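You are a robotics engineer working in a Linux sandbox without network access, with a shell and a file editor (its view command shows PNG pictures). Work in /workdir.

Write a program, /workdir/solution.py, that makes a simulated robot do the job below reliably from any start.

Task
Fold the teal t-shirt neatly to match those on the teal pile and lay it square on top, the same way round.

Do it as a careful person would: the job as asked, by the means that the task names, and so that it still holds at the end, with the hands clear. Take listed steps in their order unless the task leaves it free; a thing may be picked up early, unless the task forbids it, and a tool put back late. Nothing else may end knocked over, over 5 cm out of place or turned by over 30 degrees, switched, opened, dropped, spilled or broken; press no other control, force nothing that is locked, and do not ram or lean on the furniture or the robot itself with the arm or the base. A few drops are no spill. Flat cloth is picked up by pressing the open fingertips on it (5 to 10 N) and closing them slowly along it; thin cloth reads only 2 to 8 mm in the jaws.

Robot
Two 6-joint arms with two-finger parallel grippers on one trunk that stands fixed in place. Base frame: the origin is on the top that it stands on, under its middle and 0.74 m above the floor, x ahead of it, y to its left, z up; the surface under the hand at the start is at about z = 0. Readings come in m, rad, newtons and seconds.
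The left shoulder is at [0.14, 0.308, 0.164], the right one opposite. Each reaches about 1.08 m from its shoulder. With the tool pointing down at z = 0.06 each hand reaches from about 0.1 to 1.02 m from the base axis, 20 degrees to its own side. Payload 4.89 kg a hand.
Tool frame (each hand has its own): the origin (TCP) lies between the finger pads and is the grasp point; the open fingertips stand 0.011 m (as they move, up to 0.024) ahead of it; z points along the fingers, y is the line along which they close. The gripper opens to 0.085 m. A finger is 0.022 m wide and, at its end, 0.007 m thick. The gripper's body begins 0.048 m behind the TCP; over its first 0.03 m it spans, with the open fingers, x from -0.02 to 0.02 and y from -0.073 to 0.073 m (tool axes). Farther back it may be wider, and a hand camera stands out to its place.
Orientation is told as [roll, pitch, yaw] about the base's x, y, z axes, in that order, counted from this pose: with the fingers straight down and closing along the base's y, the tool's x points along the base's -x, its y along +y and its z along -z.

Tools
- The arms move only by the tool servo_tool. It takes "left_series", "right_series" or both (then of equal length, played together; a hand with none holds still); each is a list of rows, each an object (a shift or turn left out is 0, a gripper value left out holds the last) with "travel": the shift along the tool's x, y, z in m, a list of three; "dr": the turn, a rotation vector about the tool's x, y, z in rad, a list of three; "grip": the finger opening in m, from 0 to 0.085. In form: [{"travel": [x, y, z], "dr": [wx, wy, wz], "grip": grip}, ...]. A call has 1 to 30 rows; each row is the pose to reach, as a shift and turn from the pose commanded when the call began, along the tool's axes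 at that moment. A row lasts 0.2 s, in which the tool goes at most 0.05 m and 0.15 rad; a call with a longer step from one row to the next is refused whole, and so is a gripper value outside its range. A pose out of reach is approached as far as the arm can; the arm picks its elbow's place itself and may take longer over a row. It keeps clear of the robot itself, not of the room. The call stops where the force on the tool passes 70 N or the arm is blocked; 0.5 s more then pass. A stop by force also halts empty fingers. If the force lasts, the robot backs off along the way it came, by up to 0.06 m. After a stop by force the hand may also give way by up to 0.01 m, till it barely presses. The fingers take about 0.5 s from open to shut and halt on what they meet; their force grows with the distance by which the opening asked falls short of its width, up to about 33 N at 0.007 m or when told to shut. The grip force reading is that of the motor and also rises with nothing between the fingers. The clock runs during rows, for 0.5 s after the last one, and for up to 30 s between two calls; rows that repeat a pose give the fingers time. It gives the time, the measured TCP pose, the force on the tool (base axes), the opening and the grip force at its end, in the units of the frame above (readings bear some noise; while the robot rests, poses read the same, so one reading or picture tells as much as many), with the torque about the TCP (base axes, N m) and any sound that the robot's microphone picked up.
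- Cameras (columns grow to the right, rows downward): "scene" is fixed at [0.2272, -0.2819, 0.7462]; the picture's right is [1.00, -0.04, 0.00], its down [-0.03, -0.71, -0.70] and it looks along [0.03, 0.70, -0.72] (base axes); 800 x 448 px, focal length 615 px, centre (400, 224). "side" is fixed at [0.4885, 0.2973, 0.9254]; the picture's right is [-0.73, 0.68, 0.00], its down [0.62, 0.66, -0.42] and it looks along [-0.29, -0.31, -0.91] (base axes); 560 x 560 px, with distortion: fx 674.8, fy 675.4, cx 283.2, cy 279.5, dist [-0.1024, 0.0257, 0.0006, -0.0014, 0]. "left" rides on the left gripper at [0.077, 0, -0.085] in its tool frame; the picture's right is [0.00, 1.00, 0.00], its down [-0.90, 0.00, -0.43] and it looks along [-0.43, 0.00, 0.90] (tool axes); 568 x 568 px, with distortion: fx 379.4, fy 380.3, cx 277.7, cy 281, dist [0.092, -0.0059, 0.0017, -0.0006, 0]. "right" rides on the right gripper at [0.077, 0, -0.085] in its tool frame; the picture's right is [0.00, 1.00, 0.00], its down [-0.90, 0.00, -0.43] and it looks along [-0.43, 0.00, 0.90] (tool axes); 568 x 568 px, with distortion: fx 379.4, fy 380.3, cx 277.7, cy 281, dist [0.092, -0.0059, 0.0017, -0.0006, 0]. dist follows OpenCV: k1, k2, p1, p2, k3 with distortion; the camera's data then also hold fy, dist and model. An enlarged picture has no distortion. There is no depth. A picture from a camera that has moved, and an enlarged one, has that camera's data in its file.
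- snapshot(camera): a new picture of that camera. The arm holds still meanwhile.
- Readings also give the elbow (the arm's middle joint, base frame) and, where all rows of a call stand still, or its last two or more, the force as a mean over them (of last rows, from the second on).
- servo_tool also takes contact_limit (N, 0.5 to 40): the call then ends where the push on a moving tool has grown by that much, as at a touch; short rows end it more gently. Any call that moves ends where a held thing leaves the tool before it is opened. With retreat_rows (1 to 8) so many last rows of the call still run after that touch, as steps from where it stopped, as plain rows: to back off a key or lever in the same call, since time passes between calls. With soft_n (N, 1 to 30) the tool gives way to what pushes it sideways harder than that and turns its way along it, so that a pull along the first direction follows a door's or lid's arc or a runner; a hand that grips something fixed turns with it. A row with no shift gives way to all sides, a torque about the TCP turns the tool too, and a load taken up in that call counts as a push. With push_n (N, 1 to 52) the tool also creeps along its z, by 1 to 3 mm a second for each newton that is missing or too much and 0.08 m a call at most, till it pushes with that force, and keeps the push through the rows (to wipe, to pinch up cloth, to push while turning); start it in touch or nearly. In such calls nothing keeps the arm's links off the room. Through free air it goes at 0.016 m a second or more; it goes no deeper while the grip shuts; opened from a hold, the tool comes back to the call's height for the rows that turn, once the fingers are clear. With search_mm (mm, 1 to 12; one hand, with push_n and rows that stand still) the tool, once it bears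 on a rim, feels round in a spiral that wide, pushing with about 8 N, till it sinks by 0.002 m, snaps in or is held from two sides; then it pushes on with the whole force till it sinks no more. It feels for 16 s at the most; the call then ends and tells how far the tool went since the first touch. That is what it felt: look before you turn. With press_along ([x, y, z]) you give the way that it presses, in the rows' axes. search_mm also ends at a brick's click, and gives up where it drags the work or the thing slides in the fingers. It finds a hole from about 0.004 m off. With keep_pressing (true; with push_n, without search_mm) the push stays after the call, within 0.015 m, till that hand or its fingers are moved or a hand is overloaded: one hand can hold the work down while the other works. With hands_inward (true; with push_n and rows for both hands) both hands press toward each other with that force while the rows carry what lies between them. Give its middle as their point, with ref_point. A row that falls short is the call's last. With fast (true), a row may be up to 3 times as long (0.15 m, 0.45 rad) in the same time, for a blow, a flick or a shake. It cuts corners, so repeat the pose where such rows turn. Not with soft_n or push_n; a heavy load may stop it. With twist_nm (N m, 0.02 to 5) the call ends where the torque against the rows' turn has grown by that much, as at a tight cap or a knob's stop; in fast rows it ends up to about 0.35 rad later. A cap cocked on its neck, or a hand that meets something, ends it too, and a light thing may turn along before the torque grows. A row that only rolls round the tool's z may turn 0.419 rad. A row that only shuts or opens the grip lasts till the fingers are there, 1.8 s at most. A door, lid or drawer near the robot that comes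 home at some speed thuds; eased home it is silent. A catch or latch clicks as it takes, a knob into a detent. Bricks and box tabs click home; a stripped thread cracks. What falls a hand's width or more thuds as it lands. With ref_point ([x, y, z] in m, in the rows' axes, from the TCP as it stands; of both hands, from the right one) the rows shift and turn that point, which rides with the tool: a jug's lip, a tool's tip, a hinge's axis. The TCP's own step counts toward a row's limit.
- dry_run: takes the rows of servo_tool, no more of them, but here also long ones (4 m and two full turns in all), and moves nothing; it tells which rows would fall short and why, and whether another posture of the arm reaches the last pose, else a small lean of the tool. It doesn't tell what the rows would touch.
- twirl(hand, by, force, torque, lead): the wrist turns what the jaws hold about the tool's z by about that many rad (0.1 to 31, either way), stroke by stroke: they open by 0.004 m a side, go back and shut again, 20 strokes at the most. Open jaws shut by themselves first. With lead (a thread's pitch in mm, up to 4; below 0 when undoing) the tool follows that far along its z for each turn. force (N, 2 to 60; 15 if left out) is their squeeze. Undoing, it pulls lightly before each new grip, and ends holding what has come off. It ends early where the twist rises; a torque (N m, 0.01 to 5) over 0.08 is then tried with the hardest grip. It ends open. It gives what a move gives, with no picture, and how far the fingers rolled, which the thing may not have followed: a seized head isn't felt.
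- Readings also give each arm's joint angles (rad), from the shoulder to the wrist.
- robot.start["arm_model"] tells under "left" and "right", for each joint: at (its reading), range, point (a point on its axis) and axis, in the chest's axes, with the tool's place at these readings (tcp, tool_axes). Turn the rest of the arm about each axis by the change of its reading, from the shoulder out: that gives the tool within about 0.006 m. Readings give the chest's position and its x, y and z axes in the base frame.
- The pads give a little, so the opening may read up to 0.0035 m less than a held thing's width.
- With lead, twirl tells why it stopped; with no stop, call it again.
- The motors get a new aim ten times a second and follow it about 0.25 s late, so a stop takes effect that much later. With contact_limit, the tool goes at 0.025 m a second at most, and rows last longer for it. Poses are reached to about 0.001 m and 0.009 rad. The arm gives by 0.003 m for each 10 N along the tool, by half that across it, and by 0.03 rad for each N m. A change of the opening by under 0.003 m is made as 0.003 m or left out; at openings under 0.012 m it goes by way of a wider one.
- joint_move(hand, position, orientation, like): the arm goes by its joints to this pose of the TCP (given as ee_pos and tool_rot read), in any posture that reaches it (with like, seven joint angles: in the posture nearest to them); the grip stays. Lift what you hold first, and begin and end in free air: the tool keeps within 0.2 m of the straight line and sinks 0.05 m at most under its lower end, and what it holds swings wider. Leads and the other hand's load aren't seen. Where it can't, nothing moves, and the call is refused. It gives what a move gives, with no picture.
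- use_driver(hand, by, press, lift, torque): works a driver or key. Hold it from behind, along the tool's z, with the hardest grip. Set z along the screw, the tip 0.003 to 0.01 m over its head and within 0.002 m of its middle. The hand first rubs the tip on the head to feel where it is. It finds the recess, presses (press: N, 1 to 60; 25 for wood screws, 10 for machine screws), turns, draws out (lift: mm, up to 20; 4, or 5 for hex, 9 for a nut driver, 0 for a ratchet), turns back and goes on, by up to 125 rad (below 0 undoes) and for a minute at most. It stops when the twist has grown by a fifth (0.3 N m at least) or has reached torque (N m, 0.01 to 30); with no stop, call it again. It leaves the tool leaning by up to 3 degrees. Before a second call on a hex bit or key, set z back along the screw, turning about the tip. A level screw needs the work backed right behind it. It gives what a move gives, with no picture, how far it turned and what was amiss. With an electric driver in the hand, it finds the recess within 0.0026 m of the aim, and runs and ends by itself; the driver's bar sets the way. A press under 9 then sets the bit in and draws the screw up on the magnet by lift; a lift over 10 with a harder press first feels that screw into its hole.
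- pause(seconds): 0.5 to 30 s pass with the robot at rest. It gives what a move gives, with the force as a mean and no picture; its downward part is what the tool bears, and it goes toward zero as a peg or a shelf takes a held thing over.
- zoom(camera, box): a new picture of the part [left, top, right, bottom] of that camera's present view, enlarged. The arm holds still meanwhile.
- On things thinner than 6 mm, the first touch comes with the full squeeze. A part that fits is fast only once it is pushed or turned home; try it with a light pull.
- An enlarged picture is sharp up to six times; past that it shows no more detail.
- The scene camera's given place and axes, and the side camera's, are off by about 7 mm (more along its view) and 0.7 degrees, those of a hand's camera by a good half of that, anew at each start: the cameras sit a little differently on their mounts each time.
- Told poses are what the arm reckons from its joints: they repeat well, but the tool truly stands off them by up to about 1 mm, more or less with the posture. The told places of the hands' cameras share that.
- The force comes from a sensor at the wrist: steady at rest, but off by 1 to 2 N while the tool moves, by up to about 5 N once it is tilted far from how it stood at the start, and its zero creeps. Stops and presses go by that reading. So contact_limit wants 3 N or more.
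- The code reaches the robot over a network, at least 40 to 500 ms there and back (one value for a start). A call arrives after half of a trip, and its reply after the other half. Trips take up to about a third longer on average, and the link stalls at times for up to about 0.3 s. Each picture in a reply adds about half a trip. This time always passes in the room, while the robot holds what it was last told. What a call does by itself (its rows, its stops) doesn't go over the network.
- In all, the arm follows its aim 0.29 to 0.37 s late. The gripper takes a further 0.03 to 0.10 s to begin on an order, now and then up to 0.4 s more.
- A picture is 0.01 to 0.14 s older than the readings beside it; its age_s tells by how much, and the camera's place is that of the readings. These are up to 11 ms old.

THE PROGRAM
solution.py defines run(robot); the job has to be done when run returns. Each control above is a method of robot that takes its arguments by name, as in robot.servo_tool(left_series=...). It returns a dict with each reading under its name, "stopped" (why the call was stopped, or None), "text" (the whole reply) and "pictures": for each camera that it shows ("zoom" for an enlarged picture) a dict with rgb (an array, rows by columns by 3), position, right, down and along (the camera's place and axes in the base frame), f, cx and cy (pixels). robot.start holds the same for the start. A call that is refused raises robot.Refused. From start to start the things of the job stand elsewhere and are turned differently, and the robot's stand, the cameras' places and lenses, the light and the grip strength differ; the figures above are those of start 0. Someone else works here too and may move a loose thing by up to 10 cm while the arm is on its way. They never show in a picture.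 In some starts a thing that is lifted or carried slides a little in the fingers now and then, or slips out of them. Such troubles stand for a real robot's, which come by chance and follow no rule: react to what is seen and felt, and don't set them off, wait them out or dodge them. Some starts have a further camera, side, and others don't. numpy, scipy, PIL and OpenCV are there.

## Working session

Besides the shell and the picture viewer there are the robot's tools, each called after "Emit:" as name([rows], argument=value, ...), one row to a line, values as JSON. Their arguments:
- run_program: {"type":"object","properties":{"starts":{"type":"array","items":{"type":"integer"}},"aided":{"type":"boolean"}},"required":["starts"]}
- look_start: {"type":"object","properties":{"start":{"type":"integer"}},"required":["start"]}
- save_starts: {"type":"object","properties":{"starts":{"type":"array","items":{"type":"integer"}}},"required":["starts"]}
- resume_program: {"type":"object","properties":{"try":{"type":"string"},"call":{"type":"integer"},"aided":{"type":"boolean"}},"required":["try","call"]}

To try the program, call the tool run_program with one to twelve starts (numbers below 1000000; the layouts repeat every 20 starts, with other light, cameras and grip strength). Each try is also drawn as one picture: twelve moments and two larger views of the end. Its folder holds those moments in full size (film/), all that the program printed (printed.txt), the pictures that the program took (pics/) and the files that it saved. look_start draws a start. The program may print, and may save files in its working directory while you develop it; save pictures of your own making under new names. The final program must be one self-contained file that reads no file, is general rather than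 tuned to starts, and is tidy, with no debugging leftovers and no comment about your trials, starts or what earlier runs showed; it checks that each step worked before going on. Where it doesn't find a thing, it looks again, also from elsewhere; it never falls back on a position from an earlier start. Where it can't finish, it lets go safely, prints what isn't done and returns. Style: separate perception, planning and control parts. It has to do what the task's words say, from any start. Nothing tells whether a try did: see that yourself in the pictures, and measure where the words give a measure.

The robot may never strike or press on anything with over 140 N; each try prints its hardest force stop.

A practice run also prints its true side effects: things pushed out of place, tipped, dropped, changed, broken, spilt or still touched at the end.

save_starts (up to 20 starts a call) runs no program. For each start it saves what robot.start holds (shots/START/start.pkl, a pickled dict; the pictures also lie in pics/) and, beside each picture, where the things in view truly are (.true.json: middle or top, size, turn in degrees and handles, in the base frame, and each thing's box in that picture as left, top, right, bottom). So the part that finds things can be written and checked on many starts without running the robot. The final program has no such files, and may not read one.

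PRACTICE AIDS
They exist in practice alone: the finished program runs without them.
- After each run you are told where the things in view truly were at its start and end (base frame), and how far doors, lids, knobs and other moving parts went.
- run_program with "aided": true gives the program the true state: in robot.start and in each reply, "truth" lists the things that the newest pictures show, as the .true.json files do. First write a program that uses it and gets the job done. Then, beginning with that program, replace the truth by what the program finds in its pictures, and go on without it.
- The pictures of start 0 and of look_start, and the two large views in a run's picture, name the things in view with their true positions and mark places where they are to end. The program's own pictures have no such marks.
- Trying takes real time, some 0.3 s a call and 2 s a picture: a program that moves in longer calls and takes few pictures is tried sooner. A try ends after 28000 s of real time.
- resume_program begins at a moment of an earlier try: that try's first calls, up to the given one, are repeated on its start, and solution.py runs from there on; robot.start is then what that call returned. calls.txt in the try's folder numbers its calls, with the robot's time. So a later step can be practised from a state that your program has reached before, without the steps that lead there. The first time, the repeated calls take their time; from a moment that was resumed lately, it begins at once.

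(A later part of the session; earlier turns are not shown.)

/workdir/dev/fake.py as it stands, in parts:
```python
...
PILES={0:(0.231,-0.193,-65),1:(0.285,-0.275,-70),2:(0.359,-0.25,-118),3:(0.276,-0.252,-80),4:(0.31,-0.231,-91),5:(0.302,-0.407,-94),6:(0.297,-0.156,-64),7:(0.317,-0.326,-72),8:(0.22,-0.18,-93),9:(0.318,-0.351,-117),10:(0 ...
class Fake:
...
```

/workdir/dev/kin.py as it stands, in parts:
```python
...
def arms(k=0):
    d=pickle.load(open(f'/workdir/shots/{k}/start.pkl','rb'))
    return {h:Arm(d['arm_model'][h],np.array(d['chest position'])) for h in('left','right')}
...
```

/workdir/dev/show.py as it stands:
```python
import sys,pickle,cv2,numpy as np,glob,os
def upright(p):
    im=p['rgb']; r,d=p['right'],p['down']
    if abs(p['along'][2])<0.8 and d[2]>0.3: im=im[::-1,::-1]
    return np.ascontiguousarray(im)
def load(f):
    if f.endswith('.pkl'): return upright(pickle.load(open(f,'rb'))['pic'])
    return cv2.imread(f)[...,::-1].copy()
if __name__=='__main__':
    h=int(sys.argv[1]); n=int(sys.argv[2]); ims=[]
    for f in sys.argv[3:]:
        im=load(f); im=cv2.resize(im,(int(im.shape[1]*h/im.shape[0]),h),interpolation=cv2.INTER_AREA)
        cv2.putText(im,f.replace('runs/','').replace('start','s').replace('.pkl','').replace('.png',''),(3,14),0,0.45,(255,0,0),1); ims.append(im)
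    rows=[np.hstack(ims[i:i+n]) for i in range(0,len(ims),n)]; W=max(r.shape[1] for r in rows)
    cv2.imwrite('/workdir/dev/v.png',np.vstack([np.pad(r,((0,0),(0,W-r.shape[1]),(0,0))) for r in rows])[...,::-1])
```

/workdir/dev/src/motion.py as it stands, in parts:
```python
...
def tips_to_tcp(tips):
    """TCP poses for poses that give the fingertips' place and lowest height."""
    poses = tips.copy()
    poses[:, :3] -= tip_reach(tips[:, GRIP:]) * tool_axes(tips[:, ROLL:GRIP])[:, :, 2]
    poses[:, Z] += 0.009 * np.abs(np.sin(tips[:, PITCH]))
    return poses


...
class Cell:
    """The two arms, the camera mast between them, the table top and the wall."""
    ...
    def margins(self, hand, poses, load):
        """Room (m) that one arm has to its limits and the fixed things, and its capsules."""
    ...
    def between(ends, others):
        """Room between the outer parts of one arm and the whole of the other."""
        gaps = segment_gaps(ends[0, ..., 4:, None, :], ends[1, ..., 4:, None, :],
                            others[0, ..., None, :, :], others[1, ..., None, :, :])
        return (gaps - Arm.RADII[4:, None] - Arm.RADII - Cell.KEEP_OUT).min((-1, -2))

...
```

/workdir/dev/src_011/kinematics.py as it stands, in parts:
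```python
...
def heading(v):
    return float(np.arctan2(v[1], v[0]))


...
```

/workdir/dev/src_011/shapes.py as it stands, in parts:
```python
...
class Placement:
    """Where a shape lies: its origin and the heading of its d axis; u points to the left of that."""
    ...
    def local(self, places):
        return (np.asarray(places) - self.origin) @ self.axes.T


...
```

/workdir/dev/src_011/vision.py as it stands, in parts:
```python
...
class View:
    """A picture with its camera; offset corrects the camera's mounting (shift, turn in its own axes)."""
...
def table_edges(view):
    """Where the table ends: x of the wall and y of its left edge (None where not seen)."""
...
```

View /workdir/dev/v.png

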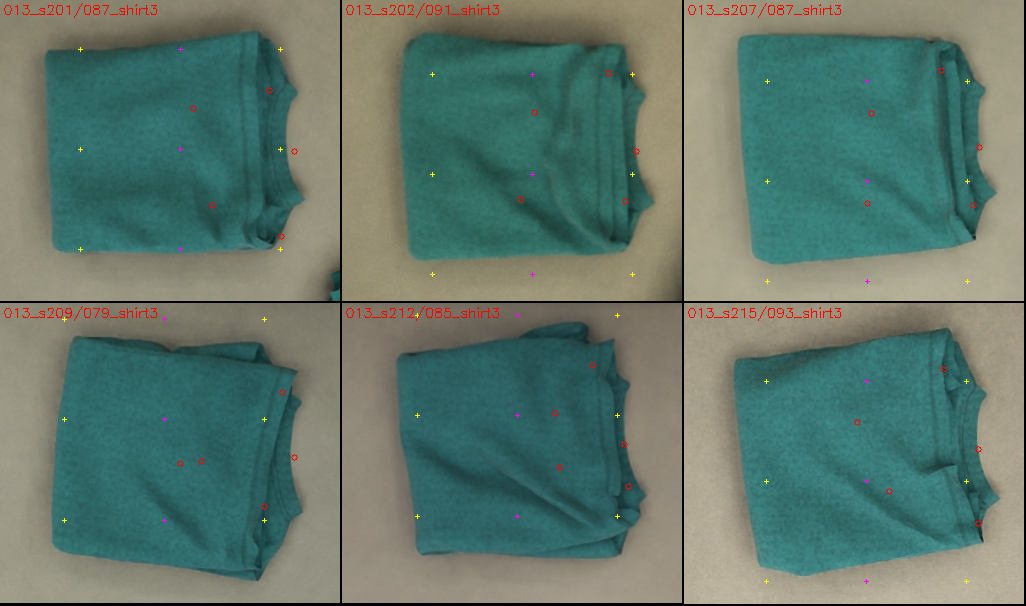

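```bash
cd /workdir; cp -r dev/src dev/src_013; python - <<'E'
import re,glob
# F openings, lay accuracy
for f in sorted(glob.glob('runs/01[123]_start*/log.txt')):
    L=open(f).read().split('\n'); wall=float(L[1].split()[1]); out=[]
    for i,l in enumerate(L):
        if 'lifted' in l and 'lifted' not in L[i-1]:
            out.append('F '+' '.join('/'.join(re.findall(r' o([\d.]+)',x)) for x in L[i-2:i]))
        if f[5:8]=='013' and ' shirt1 ' in l:
            m=re.search(r'neck: \[([-\d.]+),([-\d.]+)',l); out.append('dx %.3f y %s'%(float(m[1])-(min(wall-.065,.62)-.104),m[2]))
    print(f[5:17],wall,*out,sep=' | ')
E
cd dev; B=hang N=6 LIM=0.02 python fake.py expv 3 | cut -c1-230 | head -40
```

```text
011_start21/ | 0.68 | F 0.008/0.0077 0.0072/0.0067
011_start22/ | 0.734 | F 0.0097/0.0088 0.0088/0.0076
011_start23/ | 0.636
011_start25/ | 0.634 | F 0.0068/0.0077 0.0065/0.0068
011_start27/ | 0.72 | F 0.0092/0.0043 0.0088/0.004
011_start28/ | 0.676 | F 0.0083/0.0076 0.0076/0.0069
011_start30/ | 0.634 | F 0.0088/0.008 0.0085/0.0073
011_start31/ | 0.682 | F 0.0087/0.0076 0.008/0.0064
011_start35/ | 0.732 | F 0.0084/0.0076 0.0076/0.0076
011_start37/ | 0.74 | F 0.008/0.0083 0.008/0.0077
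011_start38/ | 0.734 | F 0.0076/0.0076 0.0068/0.0065
011_start39/ | 0.722 | F 0.008/0.0073 0.0077/0.0063
012_start100 | 0.686
012_start101 | 0.686 | F 0.0076/0.0076 0.0064/0.0068
012_start102 | 0.734
012_start103 | 0.622
012_start105 | 0.63
012_start107 | 0.736
012_start108 | 0.688
012_start109 | 0.732
012_start110 | 0.63
012_start112 | 0.632
012_start115 | 0.736
012_start116 | 0.63
013_start200 | 0.688 | dx -0.044 y -0.09 | dx -0.043 y -0.089 | dx 0.011 y -0.061
013_start201 | 0.674 | dx 0.000 y -0.114 | dx 0.010 y -0.115 | dx -0.001 y -0.115 | F 0.0069/0.0083 0.0063/0.0076
013_start202 | 0.73 | dx -0.006 y -0.111 | dx 0.002 y -0.115 | dx -0.004 y -0.108 | F 0.0092/0.0083 0.0079/0.0073
013_start203 | 0.632
013_start205 | 0.628 | dx -0.006 y -0.109 | dx 0.019 y -0.117 | dx 0.006 y -0.108
013_start207 | 0.734 | dx -0.007 y -0.113 | dx 0.005 y -0.115 | dx -0.003 y -0.112 | F 0.007/0.008 0.007/0.0077
013_start208 | 0.678 | dx -0.003 y -0.107 | dx 0.011 y -0.118 | dx 0.000 y -0.112 | F 0.008/0.0087 0.0071/0.0085
013_start209 | 0.726 | dx -0.040 y -0.117 | dx -0.032 y -0.099 | dx -0.069 y -0.121 | F 0.0077/0.0064 0.0067/0.0058
013_start210 | 0.63 | dx 0.008 y -0.037 | dx 0.006 y -0.035 | dx 0.000 y -0.036
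013_start212 | 0.632 | dx -0.006 y -0.114 | dx -0.010 y -0.109 | dx -0.001 y -0.102 | F 0.008/0.0067 0.0077/0.0064
013_start215 | 0.732 | dx 0.001 y -0.114 | dx 0.005 y -0.115 | dx -0.001 y -0.113 | F 0.0067/0.008 0.0061/0.0077
013_start216 | 0.604 | dx -0.003 y -0.107 | dx 0.010 y -0.114 | dx 0.000 y -0.11 | F 0.0062/0.0074 0.0047/0.0066
cand (0.28, 1.1525719972156672, {'at': (0.0, 0.85, 0.45), 'yaw': 1.8, 'pitch': -0.3}) cost 86 margin 0.013
      why right 14-21/60 [ 0.28  0.4   0.05 -0.09 -0.7   1.15  0.05] room 0.041 slack 0.74 wall 0.279 between 0.013 (8,1) [1.18 0.88 1.45 3.03 1.68 0.02]
      why right 30-30/60 [ 0.3   0.39  0.04 -0.18 -0.7   1.15  0.  ] room 0.035 slack 0.73 wall 0.278 between 0.020 (8,1) [1.18 0.89 1.45 3.04 1.77 0.02]
cand (0.2, 1.1525719972156672, {'at': (0.0, 0.85, 0.45), 'yaw': 1.8, 'pitch': -0.3}) cost 88 margin 0.013
      why right 14-21/60 [ 0.28  0.4   0.05 -0.09 -0.7   1.15  0.05] room 0.041 slack 0.74 wall 0.279 between 0.013 (8,1) [1.18 0.88 1.45 3.03 1.68 0.02]
      why right 30-30/60 [ 0.3   0.39  0.04 -0.18 -0.7   1.15  0.  ] room 0.035 slack 0.73 wall 0.278 between 0.020 (8,1) [1.18 0.89 1.45 3.04 1.77 0.02]
cand (0.12, 1.1525719972156672, {'at': (0.0, 0.85, 0.45), 'yaw': 1.8, 'pitch': -0.3}) cost 92 margin 0.013
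      why right 14-21/61 [ 0.28  0.4   0.05 -0.09 -0.7   1.15  0.05] room 0.041 slack 0.74 wall 0.279 between 0.013 (8,1) [1.18 0.88 1.45 3.03 1.68 0.02]
      why right 30-30/61 [ 0.3   0.39  0.04 -0.18 -0.7   1.15  0.  ] room 0.035 slack 0.73 wall 0.278 between 0.020 (8,1) [1.18 0.89 1.45 3.04 1.77 0.02]
cand (0.28, 1.1525719972156672, {'at': (0.5, 0.47, 0.55), 'yaw': 0, 'pitch': -0.5}) cost 95 margin 0.008
      why right 10-26/52 [ 0.3   0.41  0.03 -0.18  0.1   1.15  0.02] room 0.030 slack 0.40 wall 0.218 between 0.008 (6,2) [1.19 1.19 0.49 1.58 1.75 0.04]
cand (0.2, 1.1525719972156672, {'at': (0.5, 0.47, 0.55), 'yaw': 0, 'pitch': -0.5}) cost 96 margin 0.008
      why right 10-26/53 [ 0.3   0.41  0.03 -0.18  0.1   1.15  0.02] room 0.030 slack 0.40 wall 0.218 between 0.008 (6,2) [1.19 1.19 0.49 1.58 1.75 0.04]
cand (0.12, 1.1525719972156672, {'at': (0.5, 0.47, 0.55), 'yaw': 0, 'pitch': -0.5}) cost 101 margin 0.008
      why right 10-26/54 [ 0.3   0.41  0.03 -0.18  0.1   1.15  0.02] room 0.030 slack 0.40 wall 0.218 between 0.008 (6,2) [1.19 1.19 0.49 1.58 1.75 0.04]
```

```bash
cd /workdir; python dev/show.py 400 3 runs/013_start203/{012_shirt0,014_aside,021_tail,022_fail}.pkl $(ls runs/013_start203/film/*.png | sed -n '9p;10p'); ls runs/013_start203/film runs/013_start203/pics | head -40
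```

```text
runs/013_start203/film:
00_0s.png
01_5s.png
02_5s.png
03_10s.png
04_10s.png
05_17s.png
06_17s.png
07_23s.png
08_23s.png
09_33s.png
10_33s.png
11_34s.png

runs/013_start203/pics:
000_left.json
000_left.png
000_right.json
000_right.png
000_scene.json
000_scene.png
000_side.json
000_side.png
002_left.json
002_left.png
003_right.json
003_right.png
005_left.json
005_left.png
006_right.json
006_right.png
009_left.json
009_left.png
010_right.json
010_right.png
013_right.json
013_right.png
014_left.json
014_left.png
016_left.json
```

View /workdir/dev/v.png

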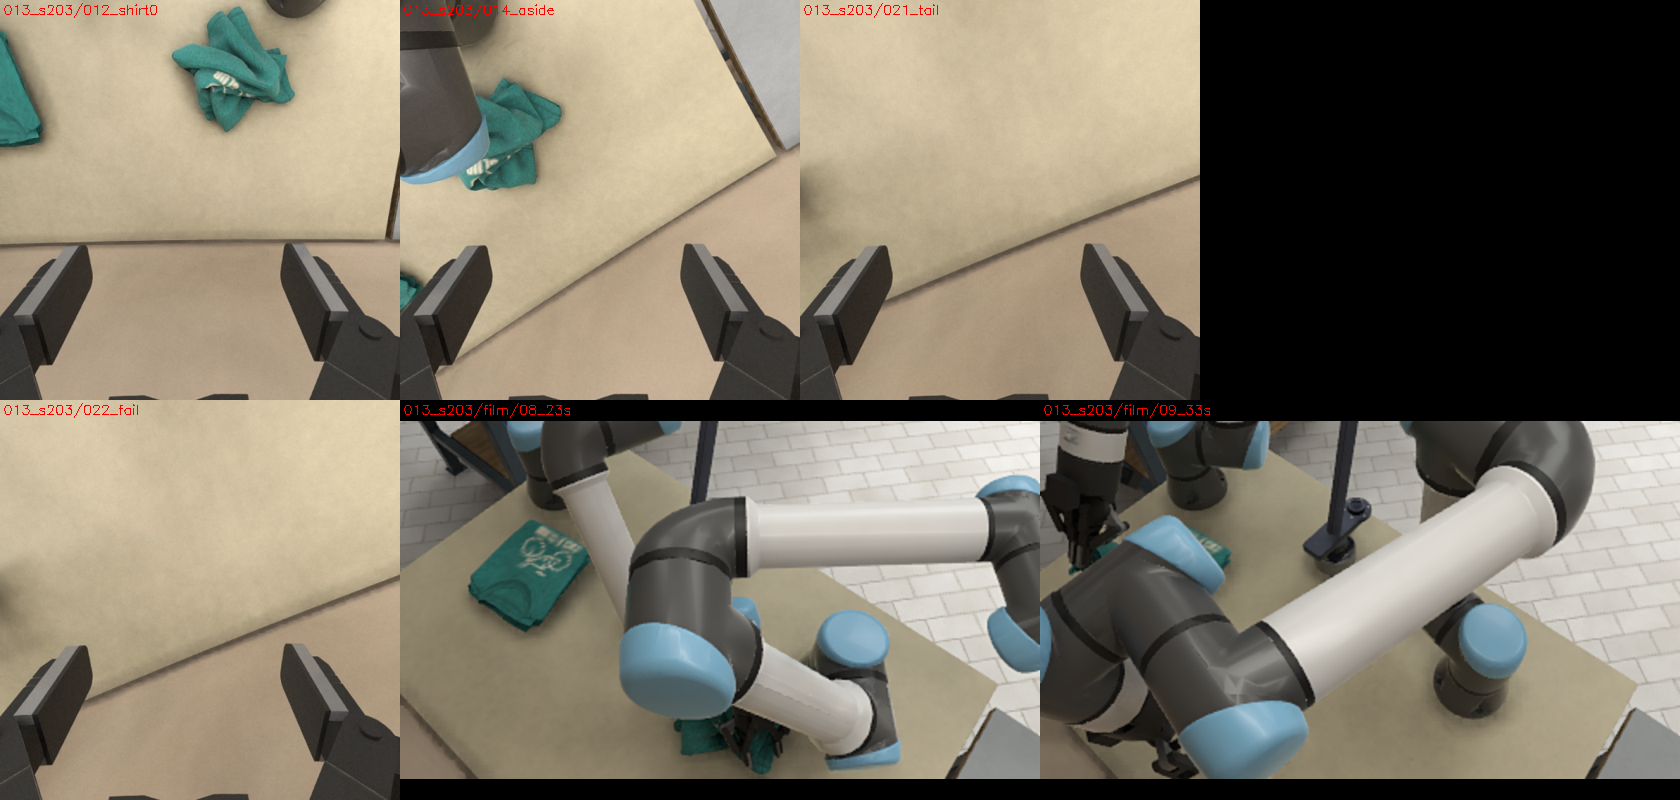

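```bash
cd /workdir/dev; cat > /tmp/park.py <<'E'
import sys,pickle,json,glob; sys.path[:0]=['/workdir/dev','/workdir/dev/src']
from planner import *
from fake import *
st=pickle.load(open('/workdir/shots/3/start.pkl','rb')); cell=Cell(st,0.63)
print(cell.arms['left'].limits)
T=[]
for k in range(20):
    f=Fake(k)
    if f.heap:
        c,S=np.array(f.heap['centre'][:2]),np.array(f.heap['own_corners'][3][:2]); T.append((k,S,heading(S-c))); print(k,c,S,round(heading(S-c),2))
res=[]
for x,y,z,p,yaw in itertools.product((0.1,0.2,0.3,0.4,0.5),(0.35,0.45,0.55,0.65,0.75),(0.45,0.55,0.65,0.75),(-1.2,-0.8,-0.4,0),(-0.5,0,0.5,1.0)):
    L=tips_to_tcp(np.array([[x,y,z,0,p,yaw,.085]])); room,ends=cell.margins('left',L,np.zeros(1))
    if room[0]<0.025: continue
    R=tips_to_tcp(np.array([[S[0],S[1]-0.02,zz,0,0.0,a,0.05] for k,S,a in T for zz in(0.004,0.11)])); r2,e2=cell.margins('right',R,np.zeros(len(R)))
    b=np.minimum(cell.between(e2,ends),cell.between(ends,e2)); res.append((b.min(),b.argmin()//2,x,y,z,p,yaw,room[0],r2.min()))
for r in sorted(res,reverse=True)[:12]: print(np.round(r,3))
E
python /tmp/park.py
```

```text
[[-2.96706  2.96706]
 [-1.65806  1.95477]
 [ 0.03491  2.86234]
 [-1.15192  4.76475]
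 [-2.96706  2.96706]
 [-3.05433  3.05433]]
0 [0.268 0.213] [0.22  0.351] 1.91
1 [0.298 0.238] [0.317 0.383] 1.44
2 [0.361 0.224] [0.365 0.37 ] 1.54
3 [0.242 0.289] [0.295 0.425] 1.2
4 [0.344 0.246] [0.402 0.38 ] 1.16
5 [0.272 0.06 ] [0.298 0.204] 1.39
6 [0.351 0.257] [0.296 0.392] 1.96
7 [0.272 0.033] [0.307 0.175] 1.33
8 [0.292 0.252] [0.238 0.388] 1.95
9 [0.271 0.184] [0.289 0.329] 1.45
10 [0.27  0.218] [0.249 0.362] 1.72
11 [0.302 0.189] [0.241 0.322] 2.0
12 [0.233 0.065] [0.282 0.202] 1.23
13 [0.238 0.17 ] [0.223 0.315] 1.67
14 [0.278 0.147] [0.274 0.293] 1.6
15 [0.361 0.245] [0.33  0.388] 1.78
16 [0.247 0.272] [0.288 0.412] 1.29
17 [0.294 0.248] [0.318 0.392] 1.41
18 [0.268 0.044] [0.273 0.19 ] 1.54
19 [0.365 0.271] [0.418 0.407] 1.2
[ 0.02   0.     0.4    0.35   0.75  -0.8    1.     0.048  0.036]
[ 0.02   0.     0.4    0.35   0.65  -0.8    1.     0.051  0.036]
[ 0.02   0.     0.4    0.35   0.55  -0.8    1.     0.051  0.036]
[ 0.02   0.     0.3    0.35   0.75  -0.8    1.     0.038  0.036]
[ 0.02   0.     0.3    0.35   0.65  -0.8    1.     0.047  0.036]
[ 0.02   0.     0.3    0.35   0.55  -0.8    1.     0.047  0.036]
[ 0.02   0.     0.2    0.35   0.65  -0.8    1.     0.031  0.036]
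[ 0.02   0.     0.2    0.35   0.55  -0.8    1.     0.031  0.036]
[ 0.02   0.     0.1    0.35   0.45  -0.8    1.     0.031  0.036]
[ 0.02   0.     0.4    0.35   0.75  -1.2    0.5    0.039  0.036]
[ 0.02   0.     0.4    0.35   0.65  -1.2    0.5    0.039  0.036]
[ 0.02   0.     0.4    0.35   0.55  -1.2    0.5    0.039  0.036]
```

```bash
cd /workdir; cat > /tmp/wall.py <<'E'
import sys,pickle,glob,re,os; sys.path[:0]=['/workdir/dev','/workdir/dev/src']
from shapes import *
for r in sorted(glob.glob('runs/01[23]_start*')):
    L=open(r+'/log.txt').read(); m=re.search(r'offsets (\[.*?\]) (\[.*?\])',L); off=dict(zip(HANDS,[np.array(eval(x))/1000 for x in m.groups()]))
    W=[]
    for i,f in enumerate(sorted(glob.glob(r+'/*cal.pkl'))):
        W.append(table_edges(View(pickle.load(open(f,'rb'))['pic'],off[HANDS[i%2]]))[0])
    print(r[5:],L.split('\n')[1],[w and round(w,3) for w in W])
E
python /tmp/wall.py; python dev/piled.py 5 runs/011_start*/*piled.pkl
```

```text
012_start100 wall 0.686 [0.684, 0.684, 0.686, 0.684, 0.684, 0.684]
012_start101 wall 0.686 [0.684, 0.684, 0.684, 0.684, 0.684, 0.682]
012_start102 wall 0.734 [0.732, 0.732, 0.732, 0.734, 0.734, 0.732]
012_start103 wall 0.622 [0.634, 0.634, 0.634, 0.634, 0.634, 0.634]
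012_start105 wall 0.63 [0.634, 0.634, 0.634, 0.634, 0.634, 0.634]
012_start107 wall 0.736 [0.734, 0.732, 0.734, 0.734, 0.734, 0.732]
012_start108 wall 0.688 [0.684, 0.682, 0.684, 0.684, 0.684, 0.682]
012_start109 wall 0.732 [0.736, 0.734, 0.734, 0.734, 0.734, 0.734]
012_start110 wall 0.63 [0.634, 0.634, 0.634, 0.632, 0.632, 0.632]
012_start112 wall 0.632 [0.632, 0.634, 0.634, 0.634, 0.634, 0.634]
012_start115 wall 0.736 [0.734, 0.734, 0.734, 0.734, 0.732, 0.732]
012_start116 wall 0.63 [0.634, 0.634, 0.634, 0.634, 0.634, 0.634]
013_start200 wall 0.688 [0.682, 0.684, 0.684, 0.684, 0.684, 0.684]
013_start201 wall 0.674 [0.684, 0.684, 0.684, 0.684, 0.684, 0.682]
013_start202 wall 0.73 [0.734, 0.734, 0.734, 0.734, 0.734, 0.734]
013_start203 wall 0.632 [0.634, 0.632, 0.634, 0.632, 0.634, 0.634]
013_start205 wall 0.628 [0.634, 0.634, 0.634, 0.634, 0.634, 0.632]
013_start207 wall 0.734 [0.734, 0.734, 0.734, 0.734, 0.734, 0.734]
013_start208 wall 0.678 [0.684, 0.682, 0.684, 0.684, 0.684, 0.682]
013_start209 wall 0.726 [0.732, 0.734, 0.734, 0.734, 0.734, 0.734]
013_start210 wall 0.63 [0.634, 0.632, 0.634, 0.634, 0.634, 0.634]
013_start212 wall 0.632 [0.634, 0.634, 0.634, 0.634, 0.634, 0.634]
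013_start215 wall 0.732 [0.734, 0.734, 0.734, 0.734, 0.734, 0.734]
013_start216 wall 0.604 [0.632, 0.634, 0.634, 0.634, 0.634, 0.634]
```

View /workdir/dev/v.png

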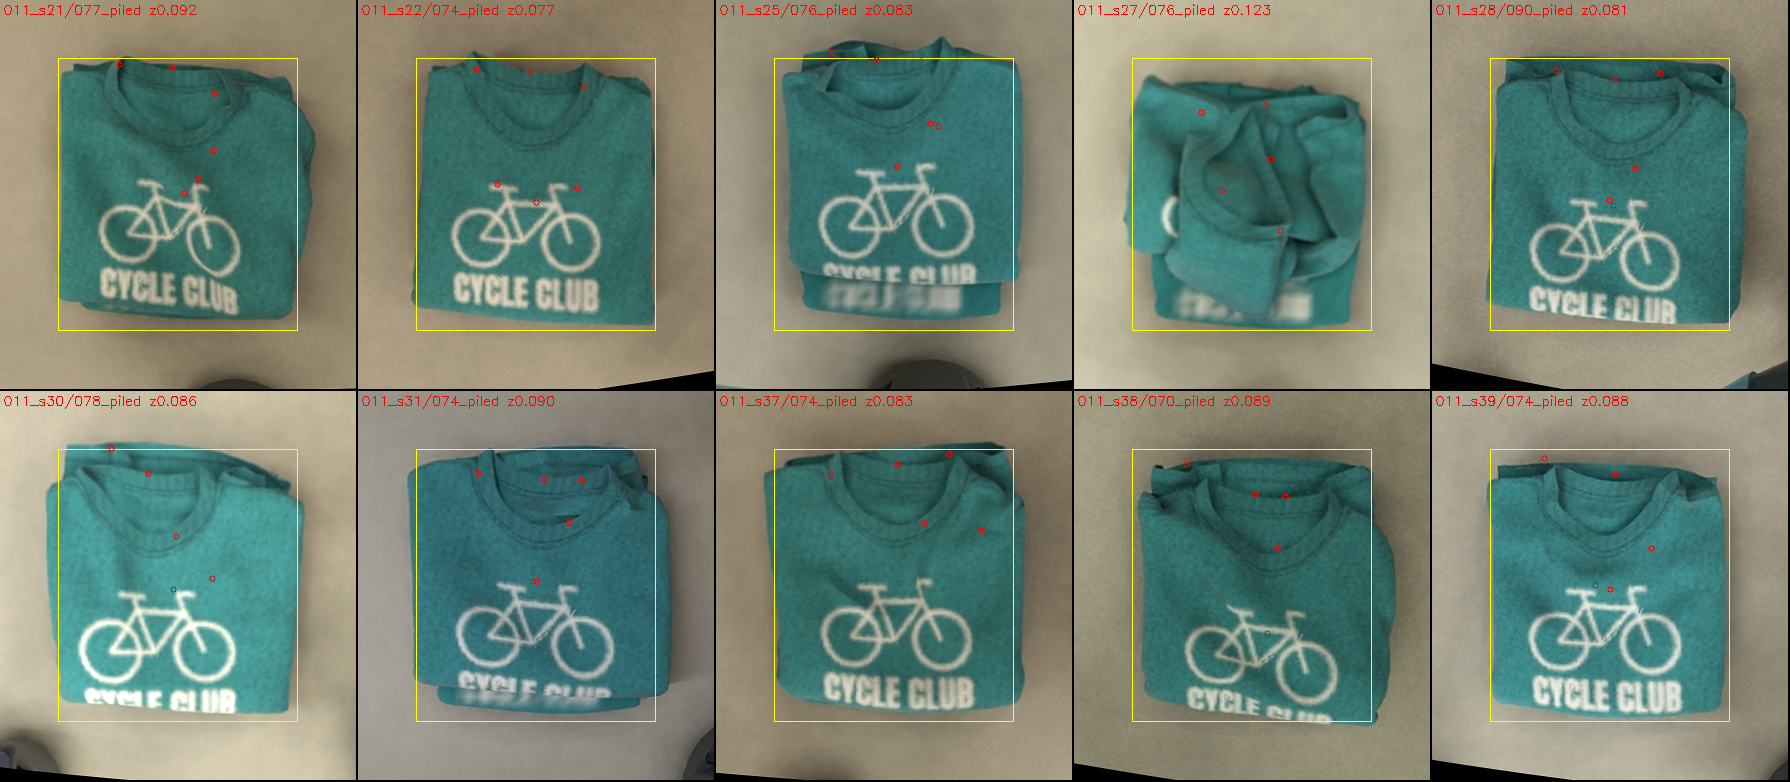

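```bash
cd /workdir; cat > dev/shift.py <<'E'
"""hem against neck before and after the last step (truth)"""
import sys,pickle,glob,re,os; sys.path[:0]=['/workdir/dev','/workdir/dev/src']
from shapes import *
from fake import PILES
def T(f):
    d=pickle.load(open(f,'rb')); return [s for s in d['truth'] if s['name']=='teal t-shirt'][0]
for r in sys.argv[1:]:
    a,b=sorted(glob.glob(r+'/*shirt3.pkl')),sorted(glob.glob(r+'/*piled.pkl'))
    if not(a and b): continue
    L=open(r+'/log.txt').read(); m=re.findall(r'# packet (\[.*?\]) ([-\d.]+)',L)[-1]; box=Placement(eval(m[0]),float(m[1]))
    x,y,yaw=PILES[int(r.split('start')[1])%20]; P=Placement((x,y),np.radians(yaw-90)); A,B=T(a[-1]),T(b[-1])
    pa=box.local(np.array(A['own_corners'][:2]+[A['neck'],A['centre']])[:,:2]); pb=P.local(np.array(B['own_corners'][:2]+[B['neck'],B['centre']])[:,:2])
    print(r[5:17],'before hem-neck',np.round(1000*(pa[:2,1]-pa[2,1])),'neck',np.round(1000*pa[2]),'| after',np.round(1000*(pb[:2,1]-pb[2,1])),'neck',np.round(1000*pb[2]),'centre',np.round(1000*pb[3]),'z',B['top_z'],re.findall(r'plan lay cost \d+ margin \S+ (.*) cpu',L)[-1],L.split('\n')[0].split(' ',2)[2][:-9][-60:])
E
python dev/shift.py runs/01[123]_start*
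```

```text
011_start21 before hem-neck [18. 31.] neck [   2. -117.] | after [-2. 24.] neck [  -5. -115.] centre [ 6. -1.] z 0.092 [0.0, (0.4, 0.45), 1, 0] ': (0.04, 0.004, 0), 'E': (0.05, 0.004, 8), 'hem_in': 0.027}
011_start22 before hem-neck [17. 34.] neck [  12. -119.] | after [-3. 13.] neck [  -5. -109.] centre [1. 8.] z 0.077 [0.0, (0.4, 0.45), 1, 1] 8), 'spread': -0.01, 'E': (0.05, 0.004, 8), 'hem_in': 0.027}
011_start25 before hem-neck [13. 21.] neck [   6. -113.] | after [-7. -5.] neck [ -15. -120.] centre [  3. -25.] z 0.083 [0.045, (0.4, 0.45), 1, 1] ), 'CS': (0.05, 0.002, 8), 'c_skew': -0.25, 'c_brush': 0.05}
011_start27 before hem-neck [20.  9.] neck [-27. -92.] | after [-42. -44.] neck [ 17. -31.] centre [-26.  -3.] z 0.123 [0.0, (0.7, 0.45), 1, 0] {'setbacks': 0, 'tmax': 175, 'lax': 2.0}
011_start28 before hem-neck [16. 14.] neck [  -1. -112.] | after [-9. -6.] neck [   3. -104.] centre [-1.  3.] z 0.081 [0.03, (0.4, 0.45), 1, 1] 'c_lead': 0.015, 'hem_spread': 0.004, 'E': (0.04, 0.004, 9)}
011_start30 before hem-neck [-3. 18.] neck [  26. -112.] | after [-24.   3.] neck [-21. -99.] centre [-3.  7.] z 0.086 [0.0, (0.4, 0.45), 1, 1] 0.04, 0.004, 0), 'hem_spread': 0.004, 'E': (0.04, 0.004, 9)}
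011_start31 before hem-neck [20.  1.] neck [   8. -109.] | after [-6.  1.] neck [  8. -95.] centre [ 1. -3.] z 0.09 [0.0, (0.4, 0.45), 1, 1] orner_in': 0.045, 'F': (0.063, 0.007, 8), 'hem_short': 0.05}
011_start37 before hem-neck [34. 14.] neck [   3. -115.] | after [ 9. -9.] neck [   3. -109.] centre [ 5. -1.] z 0.083 [0.0, (0.4, 0.45), 1, 1] 4, 0.004, 9), 'low': 0.026, 'ahead': 0.018, 'f_brush': 0.05}
011_start38 before hem-neck [11. 28.] neck [  -5. -110.] | after [-27.   2.] neck [  3. -82.] centre [ 1. 14.] z 0.089 [0.0, (0.4, 0.45), 1, 1] orner_in': 0.045, 'F': (0.063, 0.007, 8), 'hem_short': 0.05}
011_start39 before hem-neck [18. 28.] neck [   6. -117.] | after [-14.   3.] neck [   5. -100.] centre [1. 4.] z 0.088 [0.0, (0.4, 0.45), 1, 1] m_in': 0.027, 'low': 0.026, 'ahead': 0.018, 'f_brush': 0.05}
012_start101 before hem-neck [-10. -15.] neck [ -8. -62.] | after [-36. -31.] neck [ 10. -57.] centre [ -1. -16.] z 0.088 [0.0, (0.4, 0.45), 1, 0.6] {'setbacks': 1, 'tmax': 270, 'lax': 2.0}
013_start201 before hem-neck [18. 21.] neck [  11. -114.] | after [-9. -8.] neck [-14. -93.] centre [0. 9.] z 0.089 [0.0, (0.6, 0.45), 1, 0.4] {'setbacks': 0, 'tmax': 225, 'lax': 1.6}
013_start202 before hem-neck [10. 29.] neck [   2. -113.] | after [-4. 16.] neck [  -1. -111.] centre [-2.  3.] z 0.085 [0.0, (0.4, 0.45), 1, 0.4] {'setbacks': 0, 'tmax': 225, 'lax': 1.6}
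013_start207 before hem-neck [ 8. 35.] neck [   5. -114.] | after [-11.   6.] neck [ -1. -93.] centre [ 4. 10.] z 0.088 [0.0, (0.6, 0.45), 1, 0.6] {'setbacks': 0, 'tmax': 225, 'lax': 1.6}
013_start209 before hem-neck [25. 18.] neck [  -7. -114.] | after [  8. -16.] neck [  1. -93.] centre [ 5. 13.] z 0.087 [0.0, (0.4, 0.45), 1, 0.6] {'setbacks': 0, 'tmax': 225, 'lax': 1.6}
013_start212 before hem-neck [-1. 26.] neck [   3. -108.] | after [-24. -11.] neck [ -6. -90.] centre [-6.  0.] z 0.087 [0.0, (0.4, 0.15), 1, 0.4] {'setbacks': 0, 'tmax': 225, 'lax': 1.6}
013_start215 before hem-neck [11. 22.] neck [  15. -113.] | after [-9. -3.] neck [-20. -99.] centre [6. 1.] z 0.085 [0.0, (0.4, 0.45), 1, 0.4] {'setbacks': 0, 'tmax': 225, 'lax': 1.6}
```

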